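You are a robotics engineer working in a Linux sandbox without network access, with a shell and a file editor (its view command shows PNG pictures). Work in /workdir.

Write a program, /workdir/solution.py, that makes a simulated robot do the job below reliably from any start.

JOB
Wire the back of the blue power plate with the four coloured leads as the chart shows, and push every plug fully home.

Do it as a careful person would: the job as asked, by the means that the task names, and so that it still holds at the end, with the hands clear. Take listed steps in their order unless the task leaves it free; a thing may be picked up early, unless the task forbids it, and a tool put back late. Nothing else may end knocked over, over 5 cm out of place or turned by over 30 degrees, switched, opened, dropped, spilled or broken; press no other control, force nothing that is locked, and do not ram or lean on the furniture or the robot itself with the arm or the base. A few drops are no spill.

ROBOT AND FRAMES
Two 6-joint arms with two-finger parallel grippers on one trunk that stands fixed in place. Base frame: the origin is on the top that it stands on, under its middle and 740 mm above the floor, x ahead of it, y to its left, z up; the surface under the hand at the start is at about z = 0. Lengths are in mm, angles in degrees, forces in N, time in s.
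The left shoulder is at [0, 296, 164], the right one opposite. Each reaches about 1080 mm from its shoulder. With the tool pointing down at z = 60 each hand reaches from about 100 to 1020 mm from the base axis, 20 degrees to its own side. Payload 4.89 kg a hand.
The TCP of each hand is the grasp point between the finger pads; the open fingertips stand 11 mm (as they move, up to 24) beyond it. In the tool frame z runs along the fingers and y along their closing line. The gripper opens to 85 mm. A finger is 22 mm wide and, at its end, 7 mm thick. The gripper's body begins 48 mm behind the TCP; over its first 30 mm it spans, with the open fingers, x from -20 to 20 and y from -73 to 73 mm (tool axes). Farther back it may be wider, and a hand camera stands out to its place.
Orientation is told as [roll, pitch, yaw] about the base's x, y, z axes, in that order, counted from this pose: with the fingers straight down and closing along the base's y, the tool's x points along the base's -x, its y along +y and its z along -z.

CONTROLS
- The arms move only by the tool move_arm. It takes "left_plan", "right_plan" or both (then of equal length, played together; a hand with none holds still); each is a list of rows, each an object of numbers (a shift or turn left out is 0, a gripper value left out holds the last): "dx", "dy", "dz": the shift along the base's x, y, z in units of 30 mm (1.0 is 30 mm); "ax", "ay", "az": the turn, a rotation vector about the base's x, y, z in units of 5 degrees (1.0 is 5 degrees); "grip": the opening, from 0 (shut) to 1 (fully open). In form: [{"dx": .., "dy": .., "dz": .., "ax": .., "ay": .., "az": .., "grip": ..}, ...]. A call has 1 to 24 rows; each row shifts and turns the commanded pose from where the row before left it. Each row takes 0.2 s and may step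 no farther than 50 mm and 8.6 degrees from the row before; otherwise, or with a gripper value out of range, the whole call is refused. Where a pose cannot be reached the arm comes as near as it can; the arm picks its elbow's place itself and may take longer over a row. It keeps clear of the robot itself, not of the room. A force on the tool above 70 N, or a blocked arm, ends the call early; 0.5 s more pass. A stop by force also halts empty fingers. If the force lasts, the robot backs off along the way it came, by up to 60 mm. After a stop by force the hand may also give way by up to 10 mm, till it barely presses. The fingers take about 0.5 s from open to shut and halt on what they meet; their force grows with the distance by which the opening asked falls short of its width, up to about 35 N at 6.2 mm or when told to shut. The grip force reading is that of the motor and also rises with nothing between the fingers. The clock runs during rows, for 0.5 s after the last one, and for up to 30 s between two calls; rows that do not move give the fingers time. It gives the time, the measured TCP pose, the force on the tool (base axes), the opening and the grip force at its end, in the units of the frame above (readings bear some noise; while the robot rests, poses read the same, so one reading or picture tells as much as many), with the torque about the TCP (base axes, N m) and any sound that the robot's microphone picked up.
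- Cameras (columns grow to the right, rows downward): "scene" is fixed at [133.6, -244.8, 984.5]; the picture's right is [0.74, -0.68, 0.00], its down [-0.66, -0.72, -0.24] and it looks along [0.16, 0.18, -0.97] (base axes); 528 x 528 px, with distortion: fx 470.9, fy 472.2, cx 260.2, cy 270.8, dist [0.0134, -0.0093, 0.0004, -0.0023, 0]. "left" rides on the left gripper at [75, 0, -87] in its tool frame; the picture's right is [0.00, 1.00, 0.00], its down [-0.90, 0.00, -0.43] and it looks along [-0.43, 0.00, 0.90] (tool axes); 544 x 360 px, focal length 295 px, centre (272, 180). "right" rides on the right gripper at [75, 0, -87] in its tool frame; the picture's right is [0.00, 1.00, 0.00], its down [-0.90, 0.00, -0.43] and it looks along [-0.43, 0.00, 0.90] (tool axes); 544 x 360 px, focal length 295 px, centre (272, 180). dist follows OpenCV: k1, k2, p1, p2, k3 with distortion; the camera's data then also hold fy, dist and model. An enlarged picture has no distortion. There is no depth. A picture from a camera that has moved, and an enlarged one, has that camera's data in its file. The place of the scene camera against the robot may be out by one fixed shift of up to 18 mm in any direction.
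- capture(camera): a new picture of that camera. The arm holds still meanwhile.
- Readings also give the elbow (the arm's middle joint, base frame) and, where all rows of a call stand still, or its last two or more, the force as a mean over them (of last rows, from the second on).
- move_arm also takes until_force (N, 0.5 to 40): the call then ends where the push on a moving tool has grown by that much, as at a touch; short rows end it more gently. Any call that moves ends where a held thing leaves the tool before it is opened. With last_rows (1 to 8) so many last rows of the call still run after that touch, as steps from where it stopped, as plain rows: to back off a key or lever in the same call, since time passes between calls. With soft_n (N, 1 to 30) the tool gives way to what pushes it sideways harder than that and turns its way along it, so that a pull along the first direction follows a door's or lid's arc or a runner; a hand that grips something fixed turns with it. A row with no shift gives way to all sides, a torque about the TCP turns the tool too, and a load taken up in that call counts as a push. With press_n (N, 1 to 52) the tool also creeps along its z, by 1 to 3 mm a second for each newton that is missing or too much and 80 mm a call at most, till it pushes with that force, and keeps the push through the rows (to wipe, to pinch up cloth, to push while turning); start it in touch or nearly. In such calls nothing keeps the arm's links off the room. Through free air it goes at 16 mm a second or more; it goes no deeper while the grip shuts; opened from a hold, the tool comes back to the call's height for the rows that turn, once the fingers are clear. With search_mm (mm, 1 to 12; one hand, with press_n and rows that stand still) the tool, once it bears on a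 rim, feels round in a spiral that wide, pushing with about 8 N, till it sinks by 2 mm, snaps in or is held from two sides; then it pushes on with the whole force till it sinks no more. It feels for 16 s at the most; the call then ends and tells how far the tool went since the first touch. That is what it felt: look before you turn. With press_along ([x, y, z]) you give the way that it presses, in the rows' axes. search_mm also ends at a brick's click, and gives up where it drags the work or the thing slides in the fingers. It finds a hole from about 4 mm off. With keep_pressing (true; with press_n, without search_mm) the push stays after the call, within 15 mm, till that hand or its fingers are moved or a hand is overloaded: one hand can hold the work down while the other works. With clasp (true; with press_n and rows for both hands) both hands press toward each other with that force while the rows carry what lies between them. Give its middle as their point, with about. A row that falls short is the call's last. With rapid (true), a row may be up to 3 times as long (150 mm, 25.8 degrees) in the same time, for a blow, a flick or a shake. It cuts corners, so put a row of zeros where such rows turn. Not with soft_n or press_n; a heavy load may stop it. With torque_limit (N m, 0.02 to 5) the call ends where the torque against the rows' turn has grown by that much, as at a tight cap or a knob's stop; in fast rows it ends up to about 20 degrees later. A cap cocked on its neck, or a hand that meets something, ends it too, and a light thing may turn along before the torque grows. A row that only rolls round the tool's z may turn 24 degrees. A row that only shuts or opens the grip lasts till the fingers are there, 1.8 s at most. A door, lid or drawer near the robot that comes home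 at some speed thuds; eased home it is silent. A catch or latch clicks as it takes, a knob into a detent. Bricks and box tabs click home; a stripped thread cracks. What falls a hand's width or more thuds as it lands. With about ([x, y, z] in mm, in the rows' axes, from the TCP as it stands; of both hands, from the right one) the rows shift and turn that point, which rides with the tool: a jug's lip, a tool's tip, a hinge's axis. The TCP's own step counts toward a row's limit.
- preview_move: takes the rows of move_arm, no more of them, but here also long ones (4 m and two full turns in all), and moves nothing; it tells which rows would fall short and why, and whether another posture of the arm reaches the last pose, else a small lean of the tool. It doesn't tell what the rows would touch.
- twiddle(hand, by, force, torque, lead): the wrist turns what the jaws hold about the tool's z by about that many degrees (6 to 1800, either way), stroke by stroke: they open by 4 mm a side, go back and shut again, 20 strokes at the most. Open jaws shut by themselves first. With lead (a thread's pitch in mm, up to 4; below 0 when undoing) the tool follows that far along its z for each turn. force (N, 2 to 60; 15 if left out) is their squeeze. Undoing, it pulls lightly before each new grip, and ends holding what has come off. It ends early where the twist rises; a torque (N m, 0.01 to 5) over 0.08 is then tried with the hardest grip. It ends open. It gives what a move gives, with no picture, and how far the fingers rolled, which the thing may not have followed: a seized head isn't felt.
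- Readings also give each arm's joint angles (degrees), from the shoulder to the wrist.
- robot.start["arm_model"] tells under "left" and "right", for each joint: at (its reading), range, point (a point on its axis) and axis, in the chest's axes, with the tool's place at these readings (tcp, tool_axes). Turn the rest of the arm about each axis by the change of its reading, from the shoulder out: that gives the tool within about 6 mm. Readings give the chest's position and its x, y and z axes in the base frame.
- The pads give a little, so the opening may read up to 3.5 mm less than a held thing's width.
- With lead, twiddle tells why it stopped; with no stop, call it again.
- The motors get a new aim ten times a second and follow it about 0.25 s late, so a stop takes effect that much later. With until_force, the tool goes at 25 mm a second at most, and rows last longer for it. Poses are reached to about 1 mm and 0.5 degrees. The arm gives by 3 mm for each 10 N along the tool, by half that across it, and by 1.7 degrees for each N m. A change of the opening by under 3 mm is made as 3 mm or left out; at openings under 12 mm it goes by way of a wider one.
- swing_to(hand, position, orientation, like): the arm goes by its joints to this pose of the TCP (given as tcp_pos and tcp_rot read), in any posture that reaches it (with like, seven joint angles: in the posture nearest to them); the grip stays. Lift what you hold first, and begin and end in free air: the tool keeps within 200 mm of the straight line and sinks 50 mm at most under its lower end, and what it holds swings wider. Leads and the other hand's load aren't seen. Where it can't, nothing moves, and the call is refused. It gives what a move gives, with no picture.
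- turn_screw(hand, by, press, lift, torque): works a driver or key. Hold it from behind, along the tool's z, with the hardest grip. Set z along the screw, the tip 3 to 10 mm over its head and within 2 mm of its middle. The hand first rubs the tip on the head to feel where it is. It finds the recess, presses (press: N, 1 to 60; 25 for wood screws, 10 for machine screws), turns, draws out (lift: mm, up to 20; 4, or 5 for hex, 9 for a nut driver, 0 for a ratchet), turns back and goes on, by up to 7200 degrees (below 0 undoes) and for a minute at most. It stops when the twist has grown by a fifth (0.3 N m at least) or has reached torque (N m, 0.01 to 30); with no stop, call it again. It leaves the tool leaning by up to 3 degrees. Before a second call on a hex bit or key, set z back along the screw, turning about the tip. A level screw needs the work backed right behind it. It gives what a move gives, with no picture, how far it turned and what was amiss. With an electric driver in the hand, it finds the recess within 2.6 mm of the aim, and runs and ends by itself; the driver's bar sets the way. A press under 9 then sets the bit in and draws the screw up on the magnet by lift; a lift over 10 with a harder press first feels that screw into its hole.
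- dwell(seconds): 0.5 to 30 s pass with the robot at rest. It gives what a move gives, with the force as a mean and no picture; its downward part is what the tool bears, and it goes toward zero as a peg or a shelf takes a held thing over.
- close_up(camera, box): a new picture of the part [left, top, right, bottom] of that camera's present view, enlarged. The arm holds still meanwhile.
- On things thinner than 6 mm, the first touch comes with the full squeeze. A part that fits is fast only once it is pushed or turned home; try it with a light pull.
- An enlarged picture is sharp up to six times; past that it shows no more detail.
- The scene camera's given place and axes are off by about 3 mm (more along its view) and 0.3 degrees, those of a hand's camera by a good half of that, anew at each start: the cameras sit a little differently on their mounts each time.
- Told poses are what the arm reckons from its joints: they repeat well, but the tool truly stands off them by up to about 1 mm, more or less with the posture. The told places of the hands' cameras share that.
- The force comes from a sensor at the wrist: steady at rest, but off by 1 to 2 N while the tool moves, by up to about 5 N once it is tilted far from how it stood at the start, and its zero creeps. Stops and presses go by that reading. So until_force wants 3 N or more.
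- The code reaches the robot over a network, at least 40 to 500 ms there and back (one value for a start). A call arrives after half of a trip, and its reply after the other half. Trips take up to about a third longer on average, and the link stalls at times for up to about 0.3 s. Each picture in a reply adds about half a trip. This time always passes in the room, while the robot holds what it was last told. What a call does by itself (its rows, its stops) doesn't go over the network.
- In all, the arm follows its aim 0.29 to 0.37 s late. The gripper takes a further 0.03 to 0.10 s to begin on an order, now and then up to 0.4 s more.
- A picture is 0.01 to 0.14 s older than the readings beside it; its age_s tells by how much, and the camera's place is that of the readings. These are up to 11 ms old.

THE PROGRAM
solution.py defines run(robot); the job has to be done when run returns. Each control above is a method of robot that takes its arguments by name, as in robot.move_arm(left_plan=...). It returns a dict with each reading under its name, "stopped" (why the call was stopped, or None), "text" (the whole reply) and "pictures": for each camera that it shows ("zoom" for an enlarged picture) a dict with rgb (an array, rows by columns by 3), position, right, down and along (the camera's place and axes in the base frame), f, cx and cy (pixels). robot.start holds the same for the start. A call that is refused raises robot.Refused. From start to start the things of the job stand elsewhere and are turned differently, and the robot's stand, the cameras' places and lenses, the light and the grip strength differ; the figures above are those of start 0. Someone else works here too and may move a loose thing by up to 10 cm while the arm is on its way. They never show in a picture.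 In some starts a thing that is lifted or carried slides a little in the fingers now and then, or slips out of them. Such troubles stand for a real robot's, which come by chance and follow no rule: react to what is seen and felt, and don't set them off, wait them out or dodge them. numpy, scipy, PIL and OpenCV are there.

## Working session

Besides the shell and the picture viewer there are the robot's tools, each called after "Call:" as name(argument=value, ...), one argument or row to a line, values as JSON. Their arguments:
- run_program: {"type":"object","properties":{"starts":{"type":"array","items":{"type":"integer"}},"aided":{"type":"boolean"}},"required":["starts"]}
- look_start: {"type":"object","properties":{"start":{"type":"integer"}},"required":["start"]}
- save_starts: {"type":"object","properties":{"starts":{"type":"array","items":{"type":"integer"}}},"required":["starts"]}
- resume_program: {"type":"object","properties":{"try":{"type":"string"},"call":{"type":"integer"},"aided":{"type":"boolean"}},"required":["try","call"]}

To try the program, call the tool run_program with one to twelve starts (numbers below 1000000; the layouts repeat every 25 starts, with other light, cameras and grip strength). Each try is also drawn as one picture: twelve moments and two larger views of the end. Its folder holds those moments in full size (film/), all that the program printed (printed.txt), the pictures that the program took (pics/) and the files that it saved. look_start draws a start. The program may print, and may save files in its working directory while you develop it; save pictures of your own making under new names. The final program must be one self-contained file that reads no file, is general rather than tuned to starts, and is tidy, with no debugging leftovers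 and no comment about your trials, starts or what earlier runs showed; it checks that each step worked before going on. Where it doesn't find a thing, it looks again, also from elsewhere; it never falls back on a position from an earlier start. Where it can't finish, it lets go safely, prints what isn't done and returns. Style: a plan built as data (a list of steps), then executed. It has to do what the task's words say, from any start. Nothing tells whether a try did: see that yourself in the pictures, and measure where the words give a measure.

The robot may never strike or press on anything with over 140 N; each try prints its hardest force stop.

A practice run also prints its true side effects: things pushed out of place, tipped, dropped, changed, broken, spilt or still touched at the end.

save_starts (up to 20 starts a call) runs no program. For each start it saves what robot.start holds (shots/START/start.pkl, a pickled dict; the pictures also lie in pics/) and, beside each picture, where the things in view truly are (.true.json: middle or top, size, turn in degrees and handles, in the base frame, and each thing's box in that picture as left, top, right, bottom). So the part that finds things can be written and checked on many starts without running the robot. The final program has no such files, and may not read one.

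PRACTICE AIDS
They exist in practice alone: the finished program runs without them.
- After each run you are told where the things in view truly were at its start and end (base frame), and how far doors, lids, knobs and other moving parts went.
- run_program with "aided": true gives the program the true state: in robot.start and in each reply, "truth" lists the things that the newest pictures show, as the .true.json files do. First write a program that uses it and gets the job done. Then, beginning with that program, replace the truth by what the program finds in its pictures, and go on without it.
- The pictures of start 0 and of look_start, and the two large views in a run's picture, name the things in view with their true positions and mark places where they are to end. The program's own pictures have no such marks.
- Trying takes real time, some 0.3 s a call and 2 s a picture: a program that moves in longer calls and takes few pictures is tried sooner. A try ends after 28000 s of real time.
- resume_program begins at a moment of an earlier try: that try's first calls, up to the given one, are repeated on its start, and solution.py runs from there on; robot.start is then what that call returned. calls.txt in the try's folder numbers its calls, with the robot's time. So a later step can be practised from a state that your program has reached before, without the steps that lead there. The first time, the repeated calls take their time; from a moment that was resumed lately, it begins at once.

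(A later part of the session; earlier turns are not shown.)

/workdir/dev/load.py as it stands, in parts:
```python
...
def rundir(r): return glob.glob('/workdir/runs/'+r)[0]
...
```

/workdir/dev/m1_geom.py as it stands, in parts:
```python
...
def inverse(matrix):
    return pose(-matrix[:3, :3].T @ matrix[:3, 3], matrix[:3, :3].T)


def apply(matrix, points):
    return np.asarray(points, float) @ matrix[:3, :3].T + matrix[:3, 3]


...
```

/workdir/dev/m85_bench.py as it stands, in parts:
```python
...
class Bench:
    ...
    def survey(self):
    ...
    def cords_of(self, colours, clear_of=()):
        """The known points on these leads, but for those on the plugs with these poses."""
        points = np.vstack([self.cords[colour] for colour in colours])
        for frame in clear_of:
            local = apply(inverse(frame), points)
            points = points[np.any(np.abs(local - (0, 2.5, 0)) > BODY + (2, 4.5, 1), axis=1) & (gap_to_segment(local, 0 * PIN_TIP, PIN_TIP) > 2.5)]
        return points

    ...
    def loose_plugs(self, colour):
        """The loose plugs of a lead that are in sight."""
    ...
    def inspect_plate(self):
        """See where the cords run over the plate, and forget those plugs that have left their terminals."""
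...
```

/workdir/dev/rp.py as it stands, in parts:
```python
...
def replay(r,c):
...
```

```bash
cd /workdir/dev && cat m7_survey.py m3_view.py
```

```text
# ---------------------------------------------------------------- the bench around the plate

COLOURS = ("red", "yellow", "black", "green")
CHART_HALF_WIDTH, CHART_SLOPE, CHART_HEIGHT = 210.0, 1.8, 265.0
BLOCK = ((-40, -34, 0), (40, 34, 14.5))     # the wooden block beyond each end of the plate
BLOCK_HOLES = [(x, y) for x in (-22, 22) for y in (-20, 20)]


def bench_cast(views, plate):
    """A camera's colour cast, from the bare wood beside the plate."""
    spots = apply(plate, lattice(range(-150, 151, 10), (-115, -100, -85, 85, 100, 115), [0]).reshape(-1, 3))
    tints = [view.sample(chroma_of(view.rgb), view.project(spots))[view.shows(spots)] for view in views]
    return np.median(np.vstack(tints), axis=0) - WOOD_CHROMA


def mosaic(views, images, frame, xs, ys, height):
    """The mean of several views' images on a level of a frame, and how many views show each cell."""
    shown = [1 - view.flatten(view.hidden, frame, xs, ys, height, 1.0) for view in views]
    total = sum(share * view.flatten(image, frame, xs, ys, height) for share, view, image in zip(shown, views, images))
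    return total / np.maximum(sum(shown), 0.5), sum(shown)


def darkness(view, size):
    """How much darker than their surroundings the things under so many pixels across are, from 0 to 1."""
    light = cv2.GaussianBlur(view.rgb, (0, 0), 0.7).max(axis=2).astype(np.float32) + 12
    return 1 - light / cv2.morphologyEx(light, cv2.MORPH_CLOSE, disk(size / 2))


def find_chart(views, plate):
    """The frame at the middle of the chart's foot, with y pointing away from the plate."""
    xs, ys, best = np.arange(-420, 380, 4.0), np.arange(85, 330, 2.0), (-np.inf, None)
    whites = [view.mask("white") for view in views]
    for angle in range(-14, 15):
        frame = plate @ pose(axes=turn(angle * UP))
        white = mosaic(views, whites, frame, xs, ys, 0)[0]
        edge = ndimage.correlate1d(white, [-1] * 6 + [1] * 6, axis=1)
        edge = ndimage.gaussian_filter1d(ndimage.uniform_filter1d(edge, int(CHART_HALF_WIDTH / 2), axis=0), 2, axis=0)
        i, j = np.unravel_index(edge.argmax(), edge.shape)
        best = max(best, (edge[i, j], frame @ pose([xs[i], ys[j] - 2, 0])), key=lambda option: option[0])
    return best[1]


def find_block(views, plate, end):
    """The frame of the wooden block at one end of the plate, from its four holes."""
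    xs, ys = end * 205 + np.arange(-60, 61.0), np.arange(-65, 66.0)
    dark = cv2.GaussianBlur(mosaic(views, [darkness(view, 9) for view in views], plate, xs, ys, BLOCK[1][2])[0], (0, 0), 1.2)
    ring = disk(7).copy()
    ring[2:-2, 2:-2] &= 1 - disk(5)
    dots = np.clip(dark - cv2.dilate(dark, ring), 0, 0.25)
    score = cv2.GaussianBlur(sum(ndimage.shift(dots, hole, order=0) for hole in BLOCK_HOLES), (0, 0), 1.5)
    i, j = np.unravel_index(score.argmax(), score.shape)
    return plate @ pose([xs[i], ys[j], 0])


def without_lookalikes(views, colour, plate, chart):
    """Copies of the views with those parts of the chart and the plate hidden that have a lead's colour."""
    copies = []
    for view in views:
        alike = np.zeros_like(view.hidden)
        if colour == "black":
            for low, high in PLATE_BOXES[:2]:
                view.paint(alike, apply(plate, box_corners(np.subtract(low, (2, 2, 0)), np.add(high, (2, 2, 0)))))
            for low, high in PLATE_BOXES[2:]:
                view.paint(alike, apply(plate, box_corners((low[0] + 1, low[1] + 1, 30), np.subtract(high, (1, 1, 0)))), 0)
        radius = {"black": 3.5, "yellow": 7.0}.get(colour)
        for hole in HOLES if radius else ():
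            view.paint(alike, apply(plate, hole + box_corners((-radius, -radius, 0), (radius, radius, 0))))
        face = [(side * (CHART_HALF_WIDTH + 5), z / CHART_SLOPE, z) for side in (-1, 1) for z in (0, CHART_HEIGHT)]
        view.paint(alike, apply(chart, face))
        copies.append(View(view.rgb, view.camera, view.focal, view.centre, view.cast, view.hidden | alike))
    return copies


def clutter_heights(views, plate, xs, ys):
    """How high things other than the leads can stand on the bench, given where the views see bare wood."""
    bare = []
    for view in views:
        lit = darkness(view, 55 * bench_scale(view)) < 0.22
        vivid = ramp(chroma_of(view.rgb)[..., 1] - view.cast[1], 0.7, 0.9)
        leads = np.max([view.mask("red") * lit, view.mask("yellow") * lit * vivid, view.mask("green")], axis=0)
        leads = cv2.dilate(leads, disk(2)) > 0.8
        wood = (cv2.GaussianBlur(view.mask("wood"), (0, 0), 0.8) > 0.5) & lit
        bare.append(cv2.morphologyEx((wood | leads).astype(np.uint8), cv2.MORPH_OPEN, disk(2)))
    heights, standing = np.zeros((len(xs), len(ys))), True
    for level in np.arange(0, LOW, LOW / 10):
        share, count = mosaic(views, bare, plate, xs, ys, level)
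        solid = ((share * count < 0.6) & (count > 1.5)).astype(np.uint8)
        standing = standing & (cv2.morphologyEx(solid, cv2.MORPH_OPEN, disk(6 if level == 0 else 3)) > 0)
        heights[standing] = level + LOW / 10
        standing = cv2.dilate(standing.astype(np.uint8), disk(1)) > 0
    labels = cv2.connectedComponents((heights > 0).astype(np.uint8))[1]
    floor = np.isin(labels, labels[xs > xs[-1] - 100]) & (np.bincount(labels.ravel())[labels] > 2500)
    return cv2.dilate(np.where(floor, 0, heights), disk(6))


def bench_heights(cells, views, plate, chart):
    """The height of the chart and the clutter at each of these places. Unseen places count as taken."""
    xs, ys = np.arange(-480, 560, 2.0), np.arange(-340, 260, 2.0)
    clutter = clutter_heights(without_lookalikes(views, None, plate, chart), plate, xs, ys)
    clutter[np.ix_(np.abs(xs) < 185, np.abs(ys) < 110)] = 0
    u, v, _ = np.moveaxis(apply(inverse(plate), cells), 2, 0)
    heights = ndimage.map_coordinates(clutter, [(u - xs[0]) / 2, (v - ys[0]) / 2], order=0)
    heights[u < xs[0]] = LOW
    heights[(u < xs[0] + 30) & (v > 80)] = TALL
    x, y, _ = np.moveaxis(apply(inverse(chart), cells), 2, 0)
    sheet = (np.abs(x) < CHART_HALF_WIDTH + 20) & (y > -25)
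    heights[sheet] = np.clip((y[sheet] + 6) * CHART_SLOPE * 1.06, 0, TALL)
    return heights


def bench_scale(view):
    return view.scale(view.on_level(np.array(view.hidden.shape[::-1]) / 2, 10))


def place_on_rays(view, pixels, others, top):
    """For each pixel, the point on its ray that best meets the marked pixels of other views, and the miss in mm.

    others pairs each view with its map of distances to the marked pixels.
    """
    heights = np.arange(1, top, 1.0)
    points = np.stack([view.on_level(pixels, height) for height in heights], axis=1)
    total = count = 0
    for other, distances in others:
        spots = other.project(points)
        shown = other.sample(other.hidden, spots, 1.0) < 0.5
        total, count = total + shown * np.minimum(other.sample(distances, spots), 6), count + shown
    miss = (total + 0.6) / (count + 0.3) + np.zeros(points.shape[:2])
    best, rows = (miss + 0.004 * heights).argmin(axis=1), np.arange(len(pixels))
    return points[rows, best], miss[rows, best]


def distances_to(marks, view):
    """For each pixel, how far it lies from the marked ones in mm; a little below zero inside them."""
    outside, inside = (cv2.distanceTransform(part, cv2.DIST_L2, 5) for part in (1 - marks, marks))
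    return np.minimum(outside, 999) / bench_scale(view) - np.minimum(inside, 1.5 * bench_scale(view)) / bench_scale(view)


def cord_pixels(view, colour):
    """Marks for the pixels that show a cord of this colour, and pixels a few mm apart along its middle."""
    scale = bench_scale(view)
    share = view.mask(colour)
    if colour == "black":
        share = ramp(cv2.GaussianBlur(share, (0, 0), 0.7 * scale), 0.1, 0.4)
        if scale < 1:       # from afar, a black cord takes on the colour of the wood
            share = np.maximum(share, 1 - cv2.dilate(sum(view.mask(other) for other in ("red", "yellow", "green", "blue")), disk(1)))
        share = share * ramp(darkness(view, 9 * scale), 0.2, 0.45)
    marks = ((cv2.GaussianBlur(share, (0, 0), 0.4 * scale) > 0.5) & (view.hidden == 0)).astype(np.uint8)
    depth = cv2.GaussianBlur(cv2.distanceTransform(marks, cv2.DIST_L2, 5), (0, 0), 0.4 * scale)
    pixels = np.argwhere((depth > 0.9 * scale) & (depth > cv2.dilate(depth, np.ones((3, 3))) - 0.3))[:, ::-1]
    return marks, pixels[np.unique(pixels // (1.5 * scale), axis=0, return_index=True)[1]][:20000]


def cord_points(views, colour, plate):
    """Points on the lead of this colour, about 3 mm apart."""
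    marks, middles = zip(*(cord_pixels(view, colour) for view in views))
    maps, found = [distances_to(mark, view) for mark, view in zip(marks, views)], [NO_POINTS]
    for view, pixels in zip(views, middles):
        if len(pixels):
            points, miss = place_on_rays(view, pixels, [pair for pair in zip(views, maps) if pair[0] is not view], 125)
            found.append(points[miss < 0.5])
    points = np.vstack(found)
    if colour == "black":
        local = apply(inverse(plate), points)
        printed = [np.all((local > np.subtract(low, 2)) & (local < np.add(high, (2, 2, 1.2))), axis=1) for low, high in PLATE_BOXES]
        points = points[~np.any(printed, axis=0)]
    kept, tree = np.ones(len(points), bool), cKDTree(points)
    for first, second in sorted(tree.query_pairs(2.5)):
        kept[second] &= not kept[first]
    points = points[kept]
    gaps = cdist(points, points)
    pieces = connected_components(gaps < 9)[1]
    return points[np.isin(pieces, pieces[np.any((pieces[:, None] == pieces) & (gaps > 22), axis=1)])]


@functools.cache
def arcs_under():
    """The ways in which a short length of cord can run under a plug that hovers over its terminal, in the frame of its seat."""
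    s, arcs = np.linspace(-12, 12, 13), []
    for aside, bend, height, slope in itertools.product(np.arange(0.1, 8, 1.5), np.linspace(-0.1, 0.1, 6), (2, 4, 6, 8), range(-40, 41, 20)):
        run, rise = np.outer(heading(slope)[:2], s)
        arcs.append(np.column_stack([BODY[0] - np.maximum(2, height + rise), np.sin(bend * run) / bend, aside + (1 - np.cos(bend * run)) / bend]))
    return np.vstack([np.array(arcs) @ turn([angle, 0, 0]) for angle in range(0, 360, 15)])


def cord_under(views, seat, plug):
    """The likeliest cord between a terminal and the plug over it: (how well it shows, colour, its shift from the hole)."""
    arcs = apply(seat, arcs_under())
    ayes, noes = {colour: [] for colour in COLOURS}, 0
    for view in views:
        view = view.crop(apply(seat, (BODY[0], 0, 0)), 30, 4)
        for part in PARTS.values():
            view.hide(apply(plug, (part[:, None] + 0.8 * BALL).reshape(-1, 3)))
        pixels, marks = view.project(arcs), {colour: cord_pixels(view, colour)[0] for colour in COLOURS}
        marks["yellow"] &= chroma_of(view.rgb)[..., 1] - view.cast[1] > 1.05
        marks = {colour: cv2.morphologyEx(mark, cv2.MORPH_OPEN, disk(3)) for colour, mark in marks.items()}
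        covered = cv2.morphologyEx(np.minimum(sum(marks.values()) + view.hidden, 1), cv2.MORPH_CLOSE, disk(3))
        noes = noes + (1 - view.sample(covered, pixels, 1.0)).mean(axis=1)
        view.paint(marks["black"], apply(seat, (BODY[0], 0, 0) + BALL * (0, 4, 4)), 0)
        for colour in COLOURS:
            ayes[colour].append(view.sample(marks[colour], pixels).mean(axis=1))
    scores = {colour: np.sort(shares + [0 * noes], axis=0)[-2] - 2 * noes for colour, shares in ayes.items()}
    colour = max(COLOURS, key=lambda colour: scores[colour].max())
    return scores[colour].max(), colour, arcs[scores[colour].argmax(), 6] - apply(seat, (BODY[0], 0, 0))


def trace_cord(points, frame, length):
    """The line of a plug's cord in steps of 3 mm, from its boot on as far as it can be followed through these points."""
    line, way = list(apply(frame, [(BOOT_X, y, 0) for y in (7, 10, 13)])), frame[:3, 1]
    while 3 * len(line) < length:
        offsets = points - line[-1]
        gaps, ahead = np.linalg.norm(offsets, axis=1), unit(offsets) @ way
        misfit = np.where((gaps > 3.5) & (ahead > 0.1), gaps + 14 * (1 - ahead), np.inf)
        if misfit.min(initial=np.inf) < 24:
            way = unit(np.exp(-misfit / 2.5) @ offsets)
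        elif len(line) > 8:
            break
        line.append(np.maximum(line[-1] + 3 * way, (-np.inf, -np.inf, 2.2)))
    return np.array(line)


def plug_spots(views, colour):
    """Places that may hold a plug of this colour, each with the share of the views that agree on it."""
    marks, middles = [], []
    for view in views:
        scale = bench_scale(view)
        solid = ((cv2.GaussianBlur(view.mask(colour), (0, 0), scale) > 0.5) & (view.hidden == 0)).astype(np.uint8)
        depth = cv2.GaussianBlur(cv2.distanceTransform(solid, cv2.DIST_L2, 5), (0, 0), 1.5 * scale) / scale
        peaks = (depth > 4.0) & (depth < 10.5) & (depth >= cv2.dilate(depth, disk(9 * scale)))
        labels = cv2.connectedComponents((depth > 3.6).astype(np.uint8))[1]
        peaks &= np.bincount(labels.ravel())[labels] < 420 * scale ** 2
        marks.append(cv2.dilate(peaks.astype(np.uint8), disk(2 * scale)))
        middles.append(np.argwhere(peaks)[:, ::-1])
    maps, found = [distances_to(mark, view) for mark, view in zip(marks, views)], []
    for view, pixels in zip(views, middles):
        if len(pixels):
            found += zip(*place_on_rays(view, pixels, [pair for pair in zip(views, maps) if pair[0] is not view], 85))
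    spots = []
    for point, _ in sorted(found, key=lambda sighting: sighting[1]):
        if all(distance(point, spot) > 14 for spot, _ in spots):
            votes = [view.sample(gaps, view.project(point[None]))[0] < 5 for view, gaps in zip(views, maps) if view.shows(point)[0]]
            spots.append((point, sum(votes) / (len(votes) + 1)))
    return spots

# ---------------------------------------------------------------- pictures

WOOD_CHROMA = np.array([0.175, 0.29])       # log(R/G), log(G/B) of the bench in neutral light


def disk(radius):
    size = 2 * max(1, int(round(radius))) + 1
    return cv2.getStructuringElement(cv2.MORPH_ELLIPSE, (size, size))


def chroma_of(rgb):
    level = np.log(rgb.astype(np.float32) + 4)
    return np.dstack([level[..., 0] - level[..., 1], level[..., 1] - level[..., 2]])


class View:
    """A picture with the pose of its camera (axes: right, down, along) and its colour cast."""

    def __init__(self, rgb, camera, focal, centre, cast=(0.0, 0.0), hidden=None):
        self.rgb, self.camera, self.focal, self.cast = rgb, camera, focal, np.array(cast, np.float32)
        self.centre = np.array(centre, float)
        self.hidden = np.zeros(rgb.shape[:2], np.uint8) if hidden is None else hidden

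    def project(self, points):
        local = (np.asarray(points, float) - self.camera[:3, 3]) @ self.camera[:3, :3]
        return self.centre + self.focal * local[..., :2] / np.maximum(local[..., 2:], 5.0)

    def rays(self, pixels):
        local = (np.asarray(pixels, float) - self.centre) / self.focal
        return unit(local @ self.camera[:3, :2].T + self.camera[:3, 2])

    def on_level(self, pixels, height):
        rays = self.rays(pixels)
        return self.camera[:3, 3] + rays * (height - self.camera[2, 3]) / np.minimum(rays[..., 2:], -1e-3)

    def scale(self, point):
        """Pixels per mm at this point."""
        return self.focal / max(5.0, float((point - self.camera[:3, 3]) @ self.camera[:3, 2]))

    def sample(self, image, pixels, outside=0.0):
        grid = np.asarray(pixels, np.float32)
        values = cv2.remap(image.astype(np.float32, copy=False), grid.reshape(len(grid), -1, 2), None,
                           cv2.INTER_LINEAR, borderValue=(outside,) * 3)
        return values.reshape(grid.shape[:-1] + image.shape[2:])

    def shows(self, points):
        return self.sample(self.hidden, self.project(np.atleast_2d(points)), 1.0) < 0.5

    def paint(self, mask, points, value=1):
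        """Fill the outline of a convex body."""
        outline = cv2.convexHull(np.round(self.project(points) * 8).astype(np.int32))
        return cv2.fillConvexPoly(mask, outline, value, shift=3)

    def hide(self, points):
        """Mark a convex body as blocking the view, if it is in front of the camera."""
        if np.all((points - self.camera[:3, 3]) @ self.camera[:3, 2] > 5):
            self.paint(self.hidden, points)

    def flatten(self, image, frame, xs, ys, height, outside=0.0):
        """An image of this view as it lies on a level of a frame, indexed by x and y."""
        return self.sample(image, self.project(apply(frame, lattice(xs, ys, [height])[:, :, 0])), outside)

    def crop(self, point, radius, scale):
        """The part around a point, resampled to so many pixels per mm."""
        factor, size = scale / self.scale(point), int(2 * radius * scale)
        offset = size / 2 - factor * self.project(point)
        warp = np.array([[factor, 0, offset[0]], [0, factor, offset[1]]])
        rgb = cv2.GaussianBlur(self.rgb, (0, 0), max(0.6, 0.6 / factor))
        return View(cv2.warpAffine(rgb, warp, (size, size), borderMode=cv2.BORDER_REPLICATE), self.camera,
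                    self.focal * factor, self.centre * factor + offset, self.cast,
                    cv2.warpAffine(self.hidden, warp, (size, size), flags=cv2.INTER_NEAREST, borderValue=1))

    def mask(self, colour):
        """How much each pixel looks like the named material, from 0 to 1."""
        warm, gold = np.moveaxis(chroma_of(self.rgb) - self.cast, 2, 0)
        light = self.rgb.max(axis=2).astype(np.float32)
        if colour == "red":
            return ramp(warm, 0.5, 0.75) * ramp(warm - gold, 0.35, 0.55)
        if colour == "green":
            return ramp(warm, -0.1, -0.35) * ramp(gold, -0.05, 0.15)
        if colour == "yellow":
            glare = ramp(self.rgb[..., 1].astype(np.float32), 228, 250)
            return ramp(gold + 0.25 * glare, 0.45, 0.7) * ramp(warm, 0.6, 0.45) * ramp(warm, -0.25, -0.1)
        if colour == "brass":
            return ramp(gold, 0.05, 0.2) * ramp(warm, 0.7, 0.45) * ramp(warm, -0.3, -0.1)
        if colour == "blue":
            return ramp(gold, -0.3, -0.5) * ramp(warm + gold, -0.6, -0.8)
        if colour == "white":
            return ramp(np.abs(warm + gold + 0.04), 0.36, 0.2) * ramp(np.abs(warm - gold), 0.4, 0.25) * ramp(light, 120, 160)
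        small = cv2.resize(self.rgb.max(axis=2), None, fx=30 / len(light), fy=30 / len(light), interpolation=cv2.INTER_AREA)
        gloom = np.log((cv2.resize(cv2.medianBlur(small, 19), light.shape[::-1]) + np.float32(4)) / (light + 4))
        pallor = WOOD_CHROMA.sum() - warm - gold
        black = (ramp(np.maximum(gloom, 0) / 0.95 + pallor / 0.3, 0.8, 1.2) * ramp(light - 60 * ramp(pallor, 0.46, 0.53), 175, 135)
                 * ramp(pallor, 0.95, 0.75) * ramp(np.abs(warm - gold), 0.45, 0.3))
        if colour == "wood":
            return ramp(np.abs(warm - 0.19), 0.16, 0.1) * ramp(np.abs(gold - 0.3), 0.19, 0.13) * (1 - black)
        return black


def camera_of(shot):
    axes = Rotation.from_matrix(np.column_stack([shot["right"], shot["down"], shot["along"]])).as_matrix()
    return pose(shot["position"], axes)
```

View /workdir/start0/pics/000_scene.png

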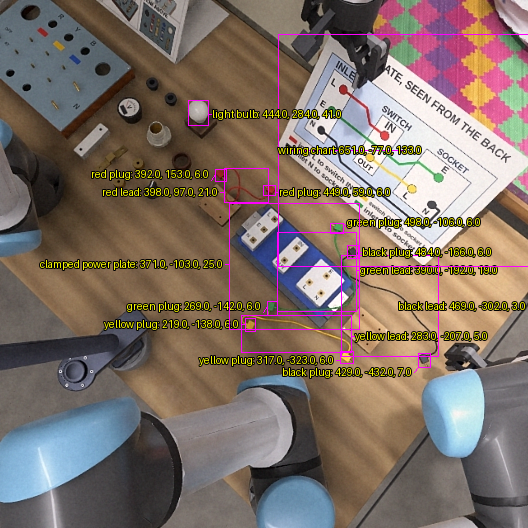

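```bash
cd /workdir/dev && cat lg.py | head -30; cat show.py; grep -n "RED\|red" ../runs/034_start270/printed.txt | head -40
```

```text
import sys,re,glob
# brief log: lg.py RUN [from [to]]; RUN may be a glob; -q hides steps without trouble
quiet='-q' in sys.argv; args=[a for a in sys.argv[1:] if a!='-q']
a=int(args[1]) if len(args)>1 else 0; b=int(args[2]) if len(args)>2 else 1e9
num=lambda s:[float(x) for x in re.findall(r'-?\d+\.?\d*',s)]
for d in sorted(glob.glob('/workdir/runs/'+args[0])):
  out=[]
  for l in open(d+'/log.txt'):
    m=re.match(r' *[\d.]+ c(\d+) w\d+ (.*)',l)
    if not m: continue
    c,t=int(m[1]),re.sub(r'  +',' ',m[2]).replace('[ ','[')
    if not a<=c<=b: continue
    if t.startswith('STEP'):
        if c>30: out.append('\nc%d %s:'%(c,re.sub(r'connect plug (\d) of the (\w+) lead',r'\2\1',t[5:]).upper()) if not t[5:].startswith('push') else '')
    elif t.startswith('examine'):
        if 'None' in t: out.append('ex%d:none'%num(t)[0]); continue
        n=num(t.split(']',1)[1]); out.append('ex%d:%.2f(%d,%d,%d)%s'%(num(t)[0],n[0],*n[5:8],'~' if max(abs(n[10]),abs(n[13]))>.3 else ''))
    elif t.startswith('choice'): out.append('{'+t[7:].replace('left','L').replace('right','R').replace('. ',' ').replace('.]',']').replace(' o22','')+'}')
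    elif t.startswith(('before grip','in hand','by pin','held')):
        k=num(t)[0]; n=[k]+num(t.split(']',1)[1]); big=n[1]<(.42 if t[0]=='i' else .55) or max(map(abs,n[6:9]))>2 or max(map(abs,n[9:12]))>8
        if big or t[0]=='h': out.append('%s%d:%.2f%s'%({'be':'bg','in':'ih','by':'bp','he':'held'}[t[:2]],n[0],n[1],str([round(x) for x in n[6:12]]).replace(' ','') if big else ''))
    elif t.startswith('inserted'): n=num(t); out.append('ins(%.0f,%.0f,%.0f)%s'%(*n[:3],'S' if 'True' in t else '?' if 'None' in t else ''))
    elif t.startswith('pressed'): out.append('pr%.1f'%float(t.split()[-1])+('(+%.1f)'%(num(t)[0]-num(t)[1]) if len(num(t))>1 and num(t)[0]-num(t)[1]>.8 else ''))
    elif t.startswith('under'): n=num(t); out+=['U%d/%d:%s%.2f'%(n[0],len(n)-4,t.split('] ')[1][0],n[-4])]*(n[-4]>.2 or len(n)<7)
    elif t.startswith('pinched'): n=num(t); out.append('o%.1f'%n[3]+('(dz%.0f)'%n[2] if abs(n[2])>1.2 else ''))
    elif t.startswith('received'): n=num(t); out.append('s%d'%n[0]+('o%.1f'%n[1] if abs(n[1]-11.8)>.6 else ''))
    elif t.startswith('park'): out.append('P(%d,%d)'%tuple(num(t)[:2]))
    elif t.startswith('twist'): out+=['TW%d'%num(t)[0]]*(abs(num(t)[0])>90)
    elif t.startswith('seated'): n=num(t.split(']',1)[1]); out.append('!seen%d:%.2f,z%.1f'%(num(t)[0],n[0],n[7]))
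    elif t.startswith('deliver'): out.append(t[8:].replace(' ',''))
from load import *
r=sys.argv[1]; ids=[]
for a in sys.argv[2:]:
    ids+=list(range(int(a.split('-')[0]),int(a.split('-')[-1])+1))
import os
ids=[k for k in ids if os.path.exists(rundir(r)+'/v%03d.pkl'%k)]
ims=[shown(getview(r,k)) for k in ids]; cols=3 if len(ims)<=9 else 4 if len(ims)<=20 else 6
f=3/cols
sheet([cv2.resize(i,None,fx=f,fy=f,interpolation=cv2.INTER_AREA) for i in ims],'/workdir/v/a.png',cols,ids)
```

```bash
cd /workdir/dev && python3 lg.py 034_start270 | grep -n "RED" | cut -c1-900; grep -n "stop" ../runs/034_start270/log.txt | grep -i "70\|force" | head -5 | cut -c1-300
```

```text
7:c457 RED1: ex116:0.78(-82,99,7) ex119:0.82(-179,-78,9)~ {L p0.6 [-180 -79] PIN23 t16 m3.2 [-0 110] s0} o4.0 P(40,130) s0 inletL75 ins(1,-0,0)S pr-0.7 
8:c546 RED2: ex137:0.80(8,131,11)~ {L p3.0 [8 131] PIN22 t2 LAY} o4.0 !c592 laid left [40. 115. 40.] 4.0 
9:c594 RED2: ex150:0.80(31,137,10)~ {L p3.7 [32 137] PIN22 t0 LAY} o4.0 !c639 laid left [-200. 145. 40.] 4.0 
10:c641 RED2: ex163:0.56(-198,191,12)~ ex166:0.71(-198,191,12)~ {R p2.2 [-199 191] DIRECT! t9 o23 s45} o12.5 switchIN60 <c698 rce': 9 12.5  5 : passed its limit at 70 N (the readings are from after the stop)> !c700 laid right [-200. 145. 40.] 12.0 !c702 the lead is caught 
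11:c702 RED2: ex179:0.64(-199,158,11)~ ex182:0.74(-199,158,12)~ {L p1.7 [-199 159] DIRECT! t15 o23 s45} o12.0 switchIN120 <c757 rce': 9 12.0  17 : changed> <c758 ce': 20 12.0  8 : the held thing left the tool> !c760 laid left [-200. 145. 40.] 11.5 !c762 the lead is caught 
12:c762 RED2: ex195:0.68(-184,157,9) {R p3.4 [-185 157] PIN22 t10 m3.9 [-100 110] s0} o0.8 <c810 rce': 9 0.0  22 : the held thing left the tool> !c810 laid right [-79. 108. 150.] 0.0 !c812 the lead slipped out of the fingers  pr-0.5  ex208:0.67(-169,157,8) {L p5.9 [-169 157] PIN-23 t1 m5.5 [-100 110] s-15} o4.0 held212:0.73[-3,1,-1,12,4,4] s15o12.5 <c881  18.9  1 : the held thing left the tool> switchIN165 U216/3:r0.31 !c897 unwind -30.0 U220/3:r0.23 !c911 sweep 50 0 1 U224/3:r0.38 !c924 unwind 45.0 U228/3:r0.38 !c937 sweep 50 20 -1 <c938 rce': 7 11.5  19 : changed> U232/3:r0.46 !c951 sweep 50 0 1 ins(2,-2,2)S pr-0.2(+4.2) pr-0.2 
121: 212.2 c136 w311    mv r 5 {'until_force': 5} [319.9, 6.4, 91.8] [0.1, 0.3, -90.4] F [-0.4, 0.0, 2.2] [-0.04, -0.02, 0.01] o 0.0 stopped in row 5 (right hand): the force on the tool changed by as much as was asked; the commanded pose now lies on the row's line, as far along as the tool got
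196: 339.8 c216 w488    mv r 5 {'until_force': 5} [335.2, -60.3, 91.8] [-0.1, 0.0, 149.9] F [-0.1, 0.2, 1.7] [-0.06, 0.0, 0.0] o 0.0 stopped in row 5 (right hand): the force on the tool changed by as much as was asked; the commanded pose now lies on the row's line, as far along as the tool got
202: 347.5 c221 w497    mv r 5 {'until_force': 5} [320.4, 6.6, 91.9] [-0.1, 0.0, 120.2] F [0.2, 0.0, 1.3] [0.0, 0.02, 0.0] o 0.0 stopped in row 5 (right hand): the force on the tool changed by as much as was asked; the commanded pose now lies on the row's line, as far along as the tool got
208: 355.1 c226 w506    mv r 5 {'until_force': 5} [335.2, -59.9, 91.9] [0.0, 0.1, 89.9] F [0.1, -0.2, 1.4] [0.02, 0.07, 0.0] o 0.0 stopped in row 5 (right hand): the force on the tool changed by as much as was asked; the commanded pose now lies on the row's line, as far along as the tool got
311: 570.8 c343 w813    mv l 5 {'press_n': 20, 'press_along': [0, 0, -1], 'search_mm': 5} [290.4, 77.7, 79.2] [-0.7, 1.5, -169.6] F [0.2, 0.3, 1.7] [-0.11, -0.09, 0.01] o 12.0 the left tool went since the first touch: [-1.1, -0.8, -6.7] heard: snap stopped in row 5 (left hand): it sank and bears aga
```

```bash
cd /workdir/dev && python3 show.py 034_start270 160 163 164 166 169 179 180 185 195; grep -E " c(69[0-9]|70[0-2]|75[5-9]|760) " ../runs/034_start270/log.txt | cut -c1-230
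```

```text
1075.8 c690 w1515    mv r 24  [485.6, 243.0, 185.8] [-6.6, 2.6, 59.1] F [0.0, -0.3, 0.8] [0.05, 0.0, 0.03] o 23.2
1077.1 c691 w1515    mv r 3  [486.0, 242.3, 86.9] [-8.9, 3.1, 58.9] F [0.7, -0.3, 1.1] [0.06, 0.12, -0.01] o 23.2
1077.1 c693 w1516    view 169 right [439.1  188.33 179.23] [ 0.32  0.26 -0.91] 860
1077.1 c693 w1516 before grip [169] red 0.75 [0.91 0.25 0.72 0.97] d [ 0.17  0.07 -0.06] [-0.13 -0.54 -0.3 ]
1078.7 c694 w1517    mv r 3  [490.2, 237.7, 51.3] [-8.9, 3.1, 58.9] F [-0.2, -0.4, 0.8] [0.06, -0.02, 0.03] o 23.2
1080.2 c695 w1519    mv r 3 {'until_force': 7} [491.5, 236.4, 36.0] [-8.8, 3.1, 59.4] F [0.6, -0.2, 0.8] [0.04, 0.11, 0.01] o 23.2
1081.3 c696 w1520    mv r 2 {'until_force': 7} [491.6, 236.3, 37.7] [-9.0, 3.6, 58.9] F [-0.3, -0.9, 1.1] [0.15, -0.03, 0.02] o 23.2
1082.4 c697 w1523    mv r 1  [491.7, 236.3, 37.9] [-9.0, 3.6, 58.9] F [0.7, -0.5, 1.4] [0.11, 0.03, 0.0] o 12.5
1082.4 c697 w1523 pinched [-0.18 -0.25  0.95] 12.5
1082.4 c697 w1523 deliver switch IN 60
1087.1 c698 w1536    mv r 24 {'until_force': 9} [490.7, 221.3, 121.9] [-8.9, 1.2, 56.0] F [0.7, -0.8, 0.4] [0.08, 0.03, 0.01] o 12.5 stopped in row 5 (right hand): the force on the tool passed its limit at 70 N (the readings are f
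1091.5 c699 w1548    mv r 9 {'until_force': 20} [492.4, 237.2, 45.3] [-8.8, 3.1, 59.1] F [-1.3, 1.3, -0.5] [0.09, 0.08, -0.01] o 12.0
1102.8 c700 w1578    mv r 15 {'until_force': 9} [445.5, 221.2, 39.8] [-0.1, -0.2, 59.4] F [-0.1, -0.2, 0.8] [0.02, 0.03, 0.02] o 12.0
1102.8 c700 w1578 laid right [-200.  145.   40.] 12.0
1103.9 c701 w1580    mv r 1  [445.6, 221.2, 39.8] [-0.1, -0.2, 59.3] F [0.1, -0.1, 1.1] [0.02, 0.02, 0.01] o 44.0
1106.0 c702 w1582    mv r 7  [445.3, 221.2, 140.6] [-0.1, -0.2, 59.3] F [0.1, -0.6, 0.6] [0.09, 0.02, -0.03] o 44.0
1106.0 c702 w1582 SETBACK the lead is caught
1106.0 c702 w1582 STEP connect plug 2 of the red lead
1162.8 c755 w1643    mv l 3 {'until_force': 7} [466.0, 229.2, 35.7] [14.9, 3.5, 85.6] F [0.1, 0.1, 0.2] [0.01, 0.01, -0.02] o 23.7
1164.0 c756 w1645    mv l 1  [466.1, 229.3, 36.0] [14.9, 3.5, 85.6] F [-1.4, 0.1, 0.6] [0.02, -0.02, -0.03] o 12.0
1164.0 c756 w1645 pinched [-0.4  -0.09  0.15] 12.0
1164.0 c756 w1645 deliver switch IN 120
1179.2 c757 w1689    mv l 22 {'until_force': 9} [415.3, 21.6, 151.2] [3.8, -34.7, 48.6] F [-1.5, 0.6, 0.3] [-0.11, -0.16, -0.12] o 12.0 stopped in row 17 (left hand): the force on the tool changed by as much as was asked; the comm
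1183.6 c758 w1701    mv l 24 {'until_force': 20} [484.2, 48.4, 150.0] [7.0, -23.0, 59.2] F [-0.7, 0.9, -0.8] [-0.07, -0.09, -0.04] o 12.0 stopped in row 8 (left hand): the held thing left the tool; the commanded pose is now the me
1189.4 c759 w1717    mv l 24 {'until_force': 9} [459.9, 151.6, 149.8] [2.8, -9.3, -74.6] F [-1.0, -0.3, -0.4] [-0.02, -0.18, 0.0] o 11.5
1197.9 c760 w1740    mv l 22 {'until_force': 9} [443.7, 220.1, 40.2] [0.1, -0.2, -164.3] F [-0.7, 0.0, 0.3] [-0.03, -0.11, -0.01] o 11.5
1197.9 c760 w1740 laid left [-200.  145.   40.] 11.5
```

View /workdir/v/a.png

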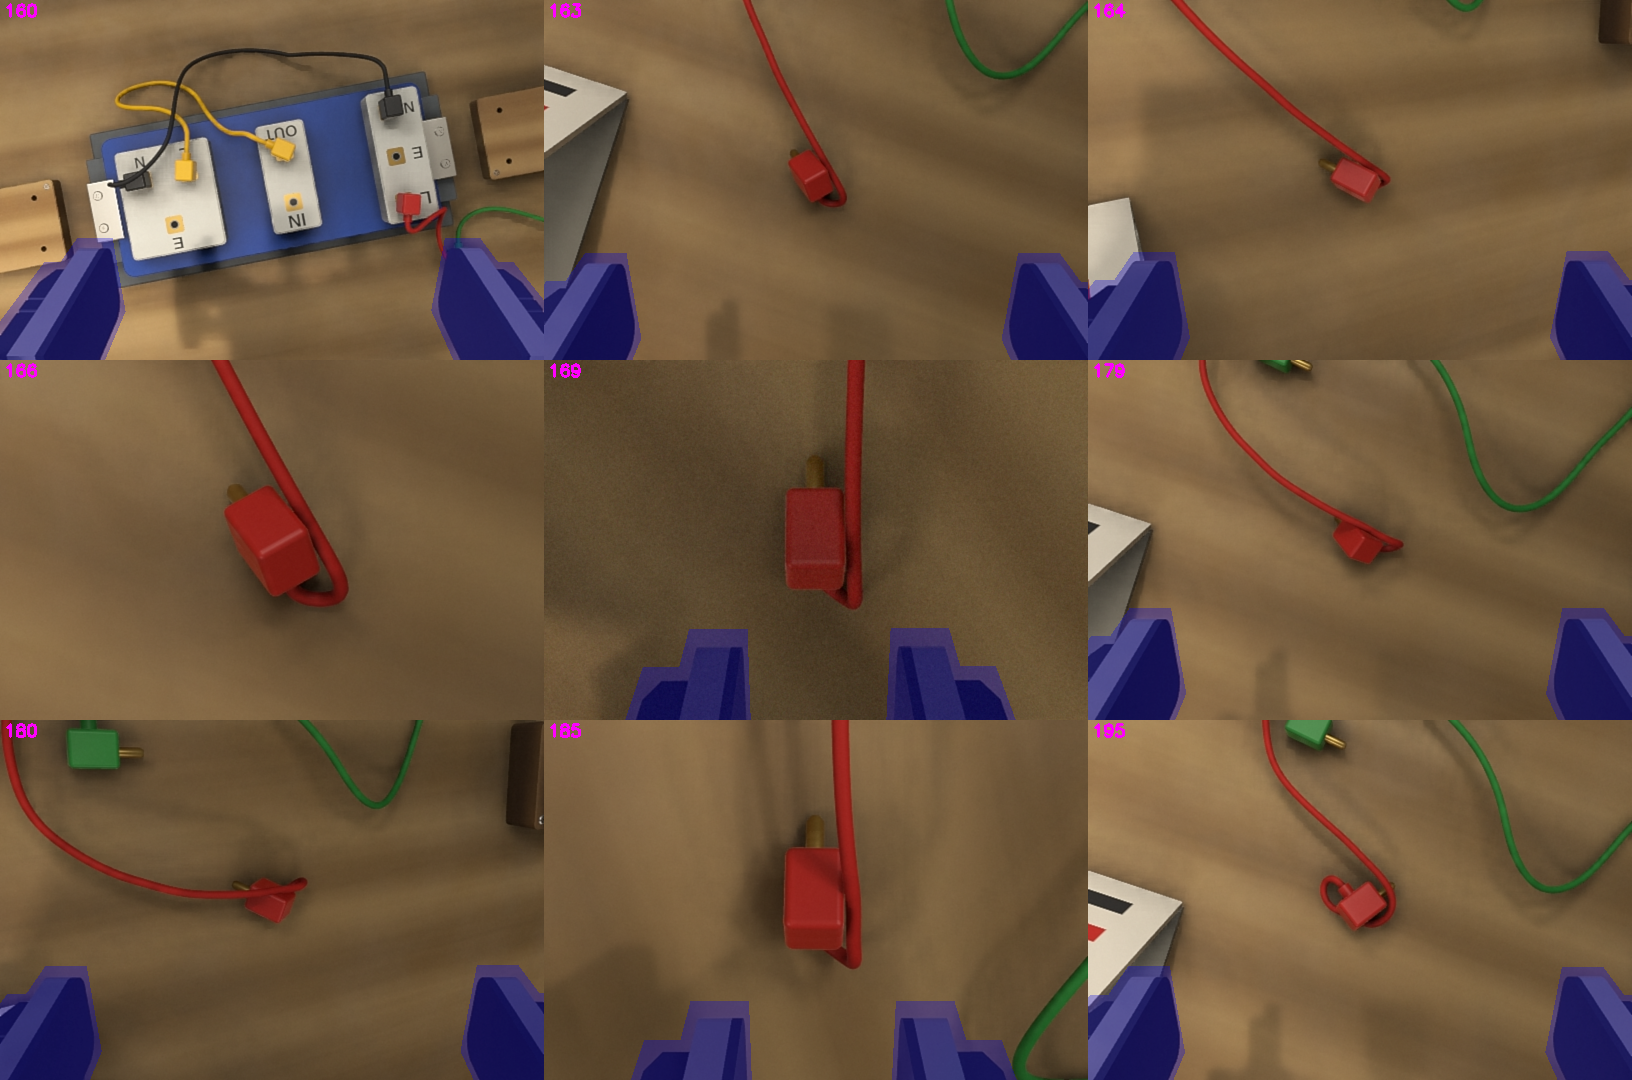

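```bash
cd /workdir/dev && cat rp.py; grep -n "def job_at" -A14 load.py; grep -l DIRECT ../runs/034*/log.txt; grep -h "DIRECT" ../runs/034*/log.txt | cut -c1-120; grep -n "def trace_choice" -A14 dev_trace.py
```

```text
"""replay(r,c): job whose looks return the stored views of the step starting at call c"""
import load
from load import *
from d1 import mapimg
def replay(r,c):
    J=getjob(r,c); ks=[]; on=False
    for l in open(rundir(r)+'/log.txt'):
        m=re.match(r' *[\d.]+ c(\d+) w\d+ +(.*)',l)
        if not m: continue
        if m[2].startswith('STEP'):
            if on and int(m[1])>c: break
            on=int(m[1])==c
        if on and m[2].startswith('view'): ks.append(int(m[2].split()[1]))
    it=iter(ks)
    def look(hands,point,span,cost,width=None):
        k=next(it,None)
        if k is None: print('no more views'); return None
        v=getview(r,k); q=v.project(point)
        if not (0<q[0]<v.rgb.shape[1] and 0<q[1]<v.rgb.shape[0]): print('view',k,'off',q)
        return v
    J.rig.look=look
    return J
42:def job_at(r,c):
43-    """job with the hands where they stood after call c"""
44-    ks=[int(re.findall(r'state(\d+)',f)[0]) for f in glob.glob(rundir(r)+'/state*.pkl')]; J=getjob(r,max(k for k in ks if k<=c))
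45-    for l in open(rundir(r)+'/log.txt'):
46-        m=re.match(r' *[\d.]+ c(\d+) w\d+ +mv (\w) \d+ (?:\{.*?\})? (\[.*?\]) (\[.*?\]) F.* o ([\d.]+)',l)
47-        if m and int(m[1])<=c:
48-            h=J.hands[m[2]=='r']; h.readings[h.name+'_tcp_pos']=eval(m[3]); h.readings[h.name+'_tcp_rot']=eval(m[4]); h.readings[h.name+'_opening']=float(m[5]); h.aim=h.tcp
49-            j=h.arm.joints(h.aim)
50-            if j is not None: h.readings[h.name+'_joint angles']=np.insert(j,2,0)
51-    J.mind_plugs(); return J
../runs/034_start257/log.txt
../runs/034_start266/log.txt
../runs/034_start267/log.txt
../runs/034_start270/log.txt
../runs/034_start273/log.txt
1385.8 c689 w1827 choice right p1.7 [-183.  109.] DIRECT! t40 o23 s15
1156.4 c597 w1786 choice left p2.5 [-121. -229.] DIRECT! t19 o23 s0
1157.7 c641 w1632 choice right p1.4 [ 103. -121.] DIRECT! t43 o23 s30
1062.8 c686 w1504 choice right p2.2 [-199.  191.] DIRECT! t9 o23 s45
1153.7 c749 w1636 choice left p1.7 [-199.  159.] DIRECT! t15 o23 s45
 448.6 c290 w628 choice left p3.0 [-47. -81.] DIRECT! t11 o23 s15
26:def trace_choice(choice, plate):
27-    plug, k, m = choice
28-    if plug is None: return note("choice", k.hand.name, "p%.1f" % k.price, apply(inverse(plate), k.tcp[:3, 3]).round()[:2], "TUG0 t%d o%d" % (angle_between(k.tcp[:3, 2], -UP), k.opening), "LAY")
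29-    if isinstance(m, Delivery): return note("choice", k.hand.name, "p%.1f" % k.price, apply(inverse(plate), plug.position).round()[:2], "DIRECT! t%d o%d s%d" % (angle_between(k.tcp[:3, 2], -UP), k.opening, slant_of(m.grip)))
30-    h = inverse(k.tcp) @ plug.frame
31-    note("choice", k.hand.name, "p%.1f" % k.price, apply(inverse(plate), plug.position).round()[:2], "%s%d t%d o%d" % ("PIN" if held_by_pin(h) else "cord", h[0, 3], angle_between(k.tcp[:3, 2], -UP), k.opening),
32-         *(["m%.1f" % m.price, apply(inverse(plate), m.frame[:3, 3]).round()[:2], "s%d" % round(bearing(m.grip.tool[:, 2]))] if m else ["LAY"]))
33-def _snapshot(job):
34-    d = {k: v for k, v in job.__dict__.items() if k not in ("rig", "room", "hands", "attempts", "calibrated")}
35-    return dict(job=d, hands=[(h.offset, h.trim, h.cast, h.aim, h.mount, {k: v for k, v in h.lens.items()} if _state.get("full") else None) for h in job.hands], 
36-                bench=cv2.imencode(".png", (job.room.bench * 10).astype(np.uint16))[1], model=job.hands[0].readings["arm_model"], readings={k: v for k, v in job.hands[0].readings.items() if k.startswith(("left_", "right_", "chest"))})
37-def trace_step(step):
38-    job = _state["job"]
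39-    if step.title.startswith("push") and job.confirmed.get(step.arguments[1]) == sum(h.pops for h in job.hands): return
40-    if step.title.startswith("connect") and len(job.free_terminals(step.arguments[0])) + step.arguments[1] <= 2: return
```

```bash
cd /workdir/dev && cat > q.py <<'E'
from rp import *
for r,cc in (('034_start257',689),('034_start266',597),('034_start267',641),('034_start270',686),('034_start270',749),('034_start273',290)):
    steps=[(int(m[1]),m[2]) for m in (re.match(r' *[\d.]+ c(\d+) w\d+ +STEP (.*)',l) for l in open(rundir(r)+'/log.txt')) if m and int(m[1])<cc]
    c,t=steps[-1]; col=t.split()[-2]
    J=replay(r,c); J.survey(); J.inspect_plate(); plugs=J.loose_plugs(col)
    for p in plugs:
        own=J.cords_of([col],[p.frame]); loc=apply(inverse(p.frame),own); near=loc[np.linalg.norm(loc,axis=1)<28]
        print(r,c,col,round(p.score,2),near[near[:,1]<8].round().astype(int).tolist())
E
python3 q.py 2>&1 | grep 034_
```

```text
034_start257 653 red 0.89 []
034_start266 552 black 0.66 []
034_start267 596 black 0.72 [[11, -3, 1]]
034_start267 596 black 0.82 []
034_start270 641 red 0.71 [[14, -22, -7], [12, -20, -7], [9, -18, -7], [7, -15, -7], [4, -14, -7], [2, -14, -6], [2, -11, -7]]
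034_start270 702 red 0.74 [[11, -22, -6], [9, -19, -5], [6, -18, -7], [5, -14, -6], [3, -14, -7]]
034_start273 245 yellow 0.69 [[12, 3, -2], [11, 6, -3], [-24, -3, -7], [-25, 1, -7], [-24, 4, -7], [-12, 3, -2], [-17, 0, -4], [-13, 6, 1]]
```

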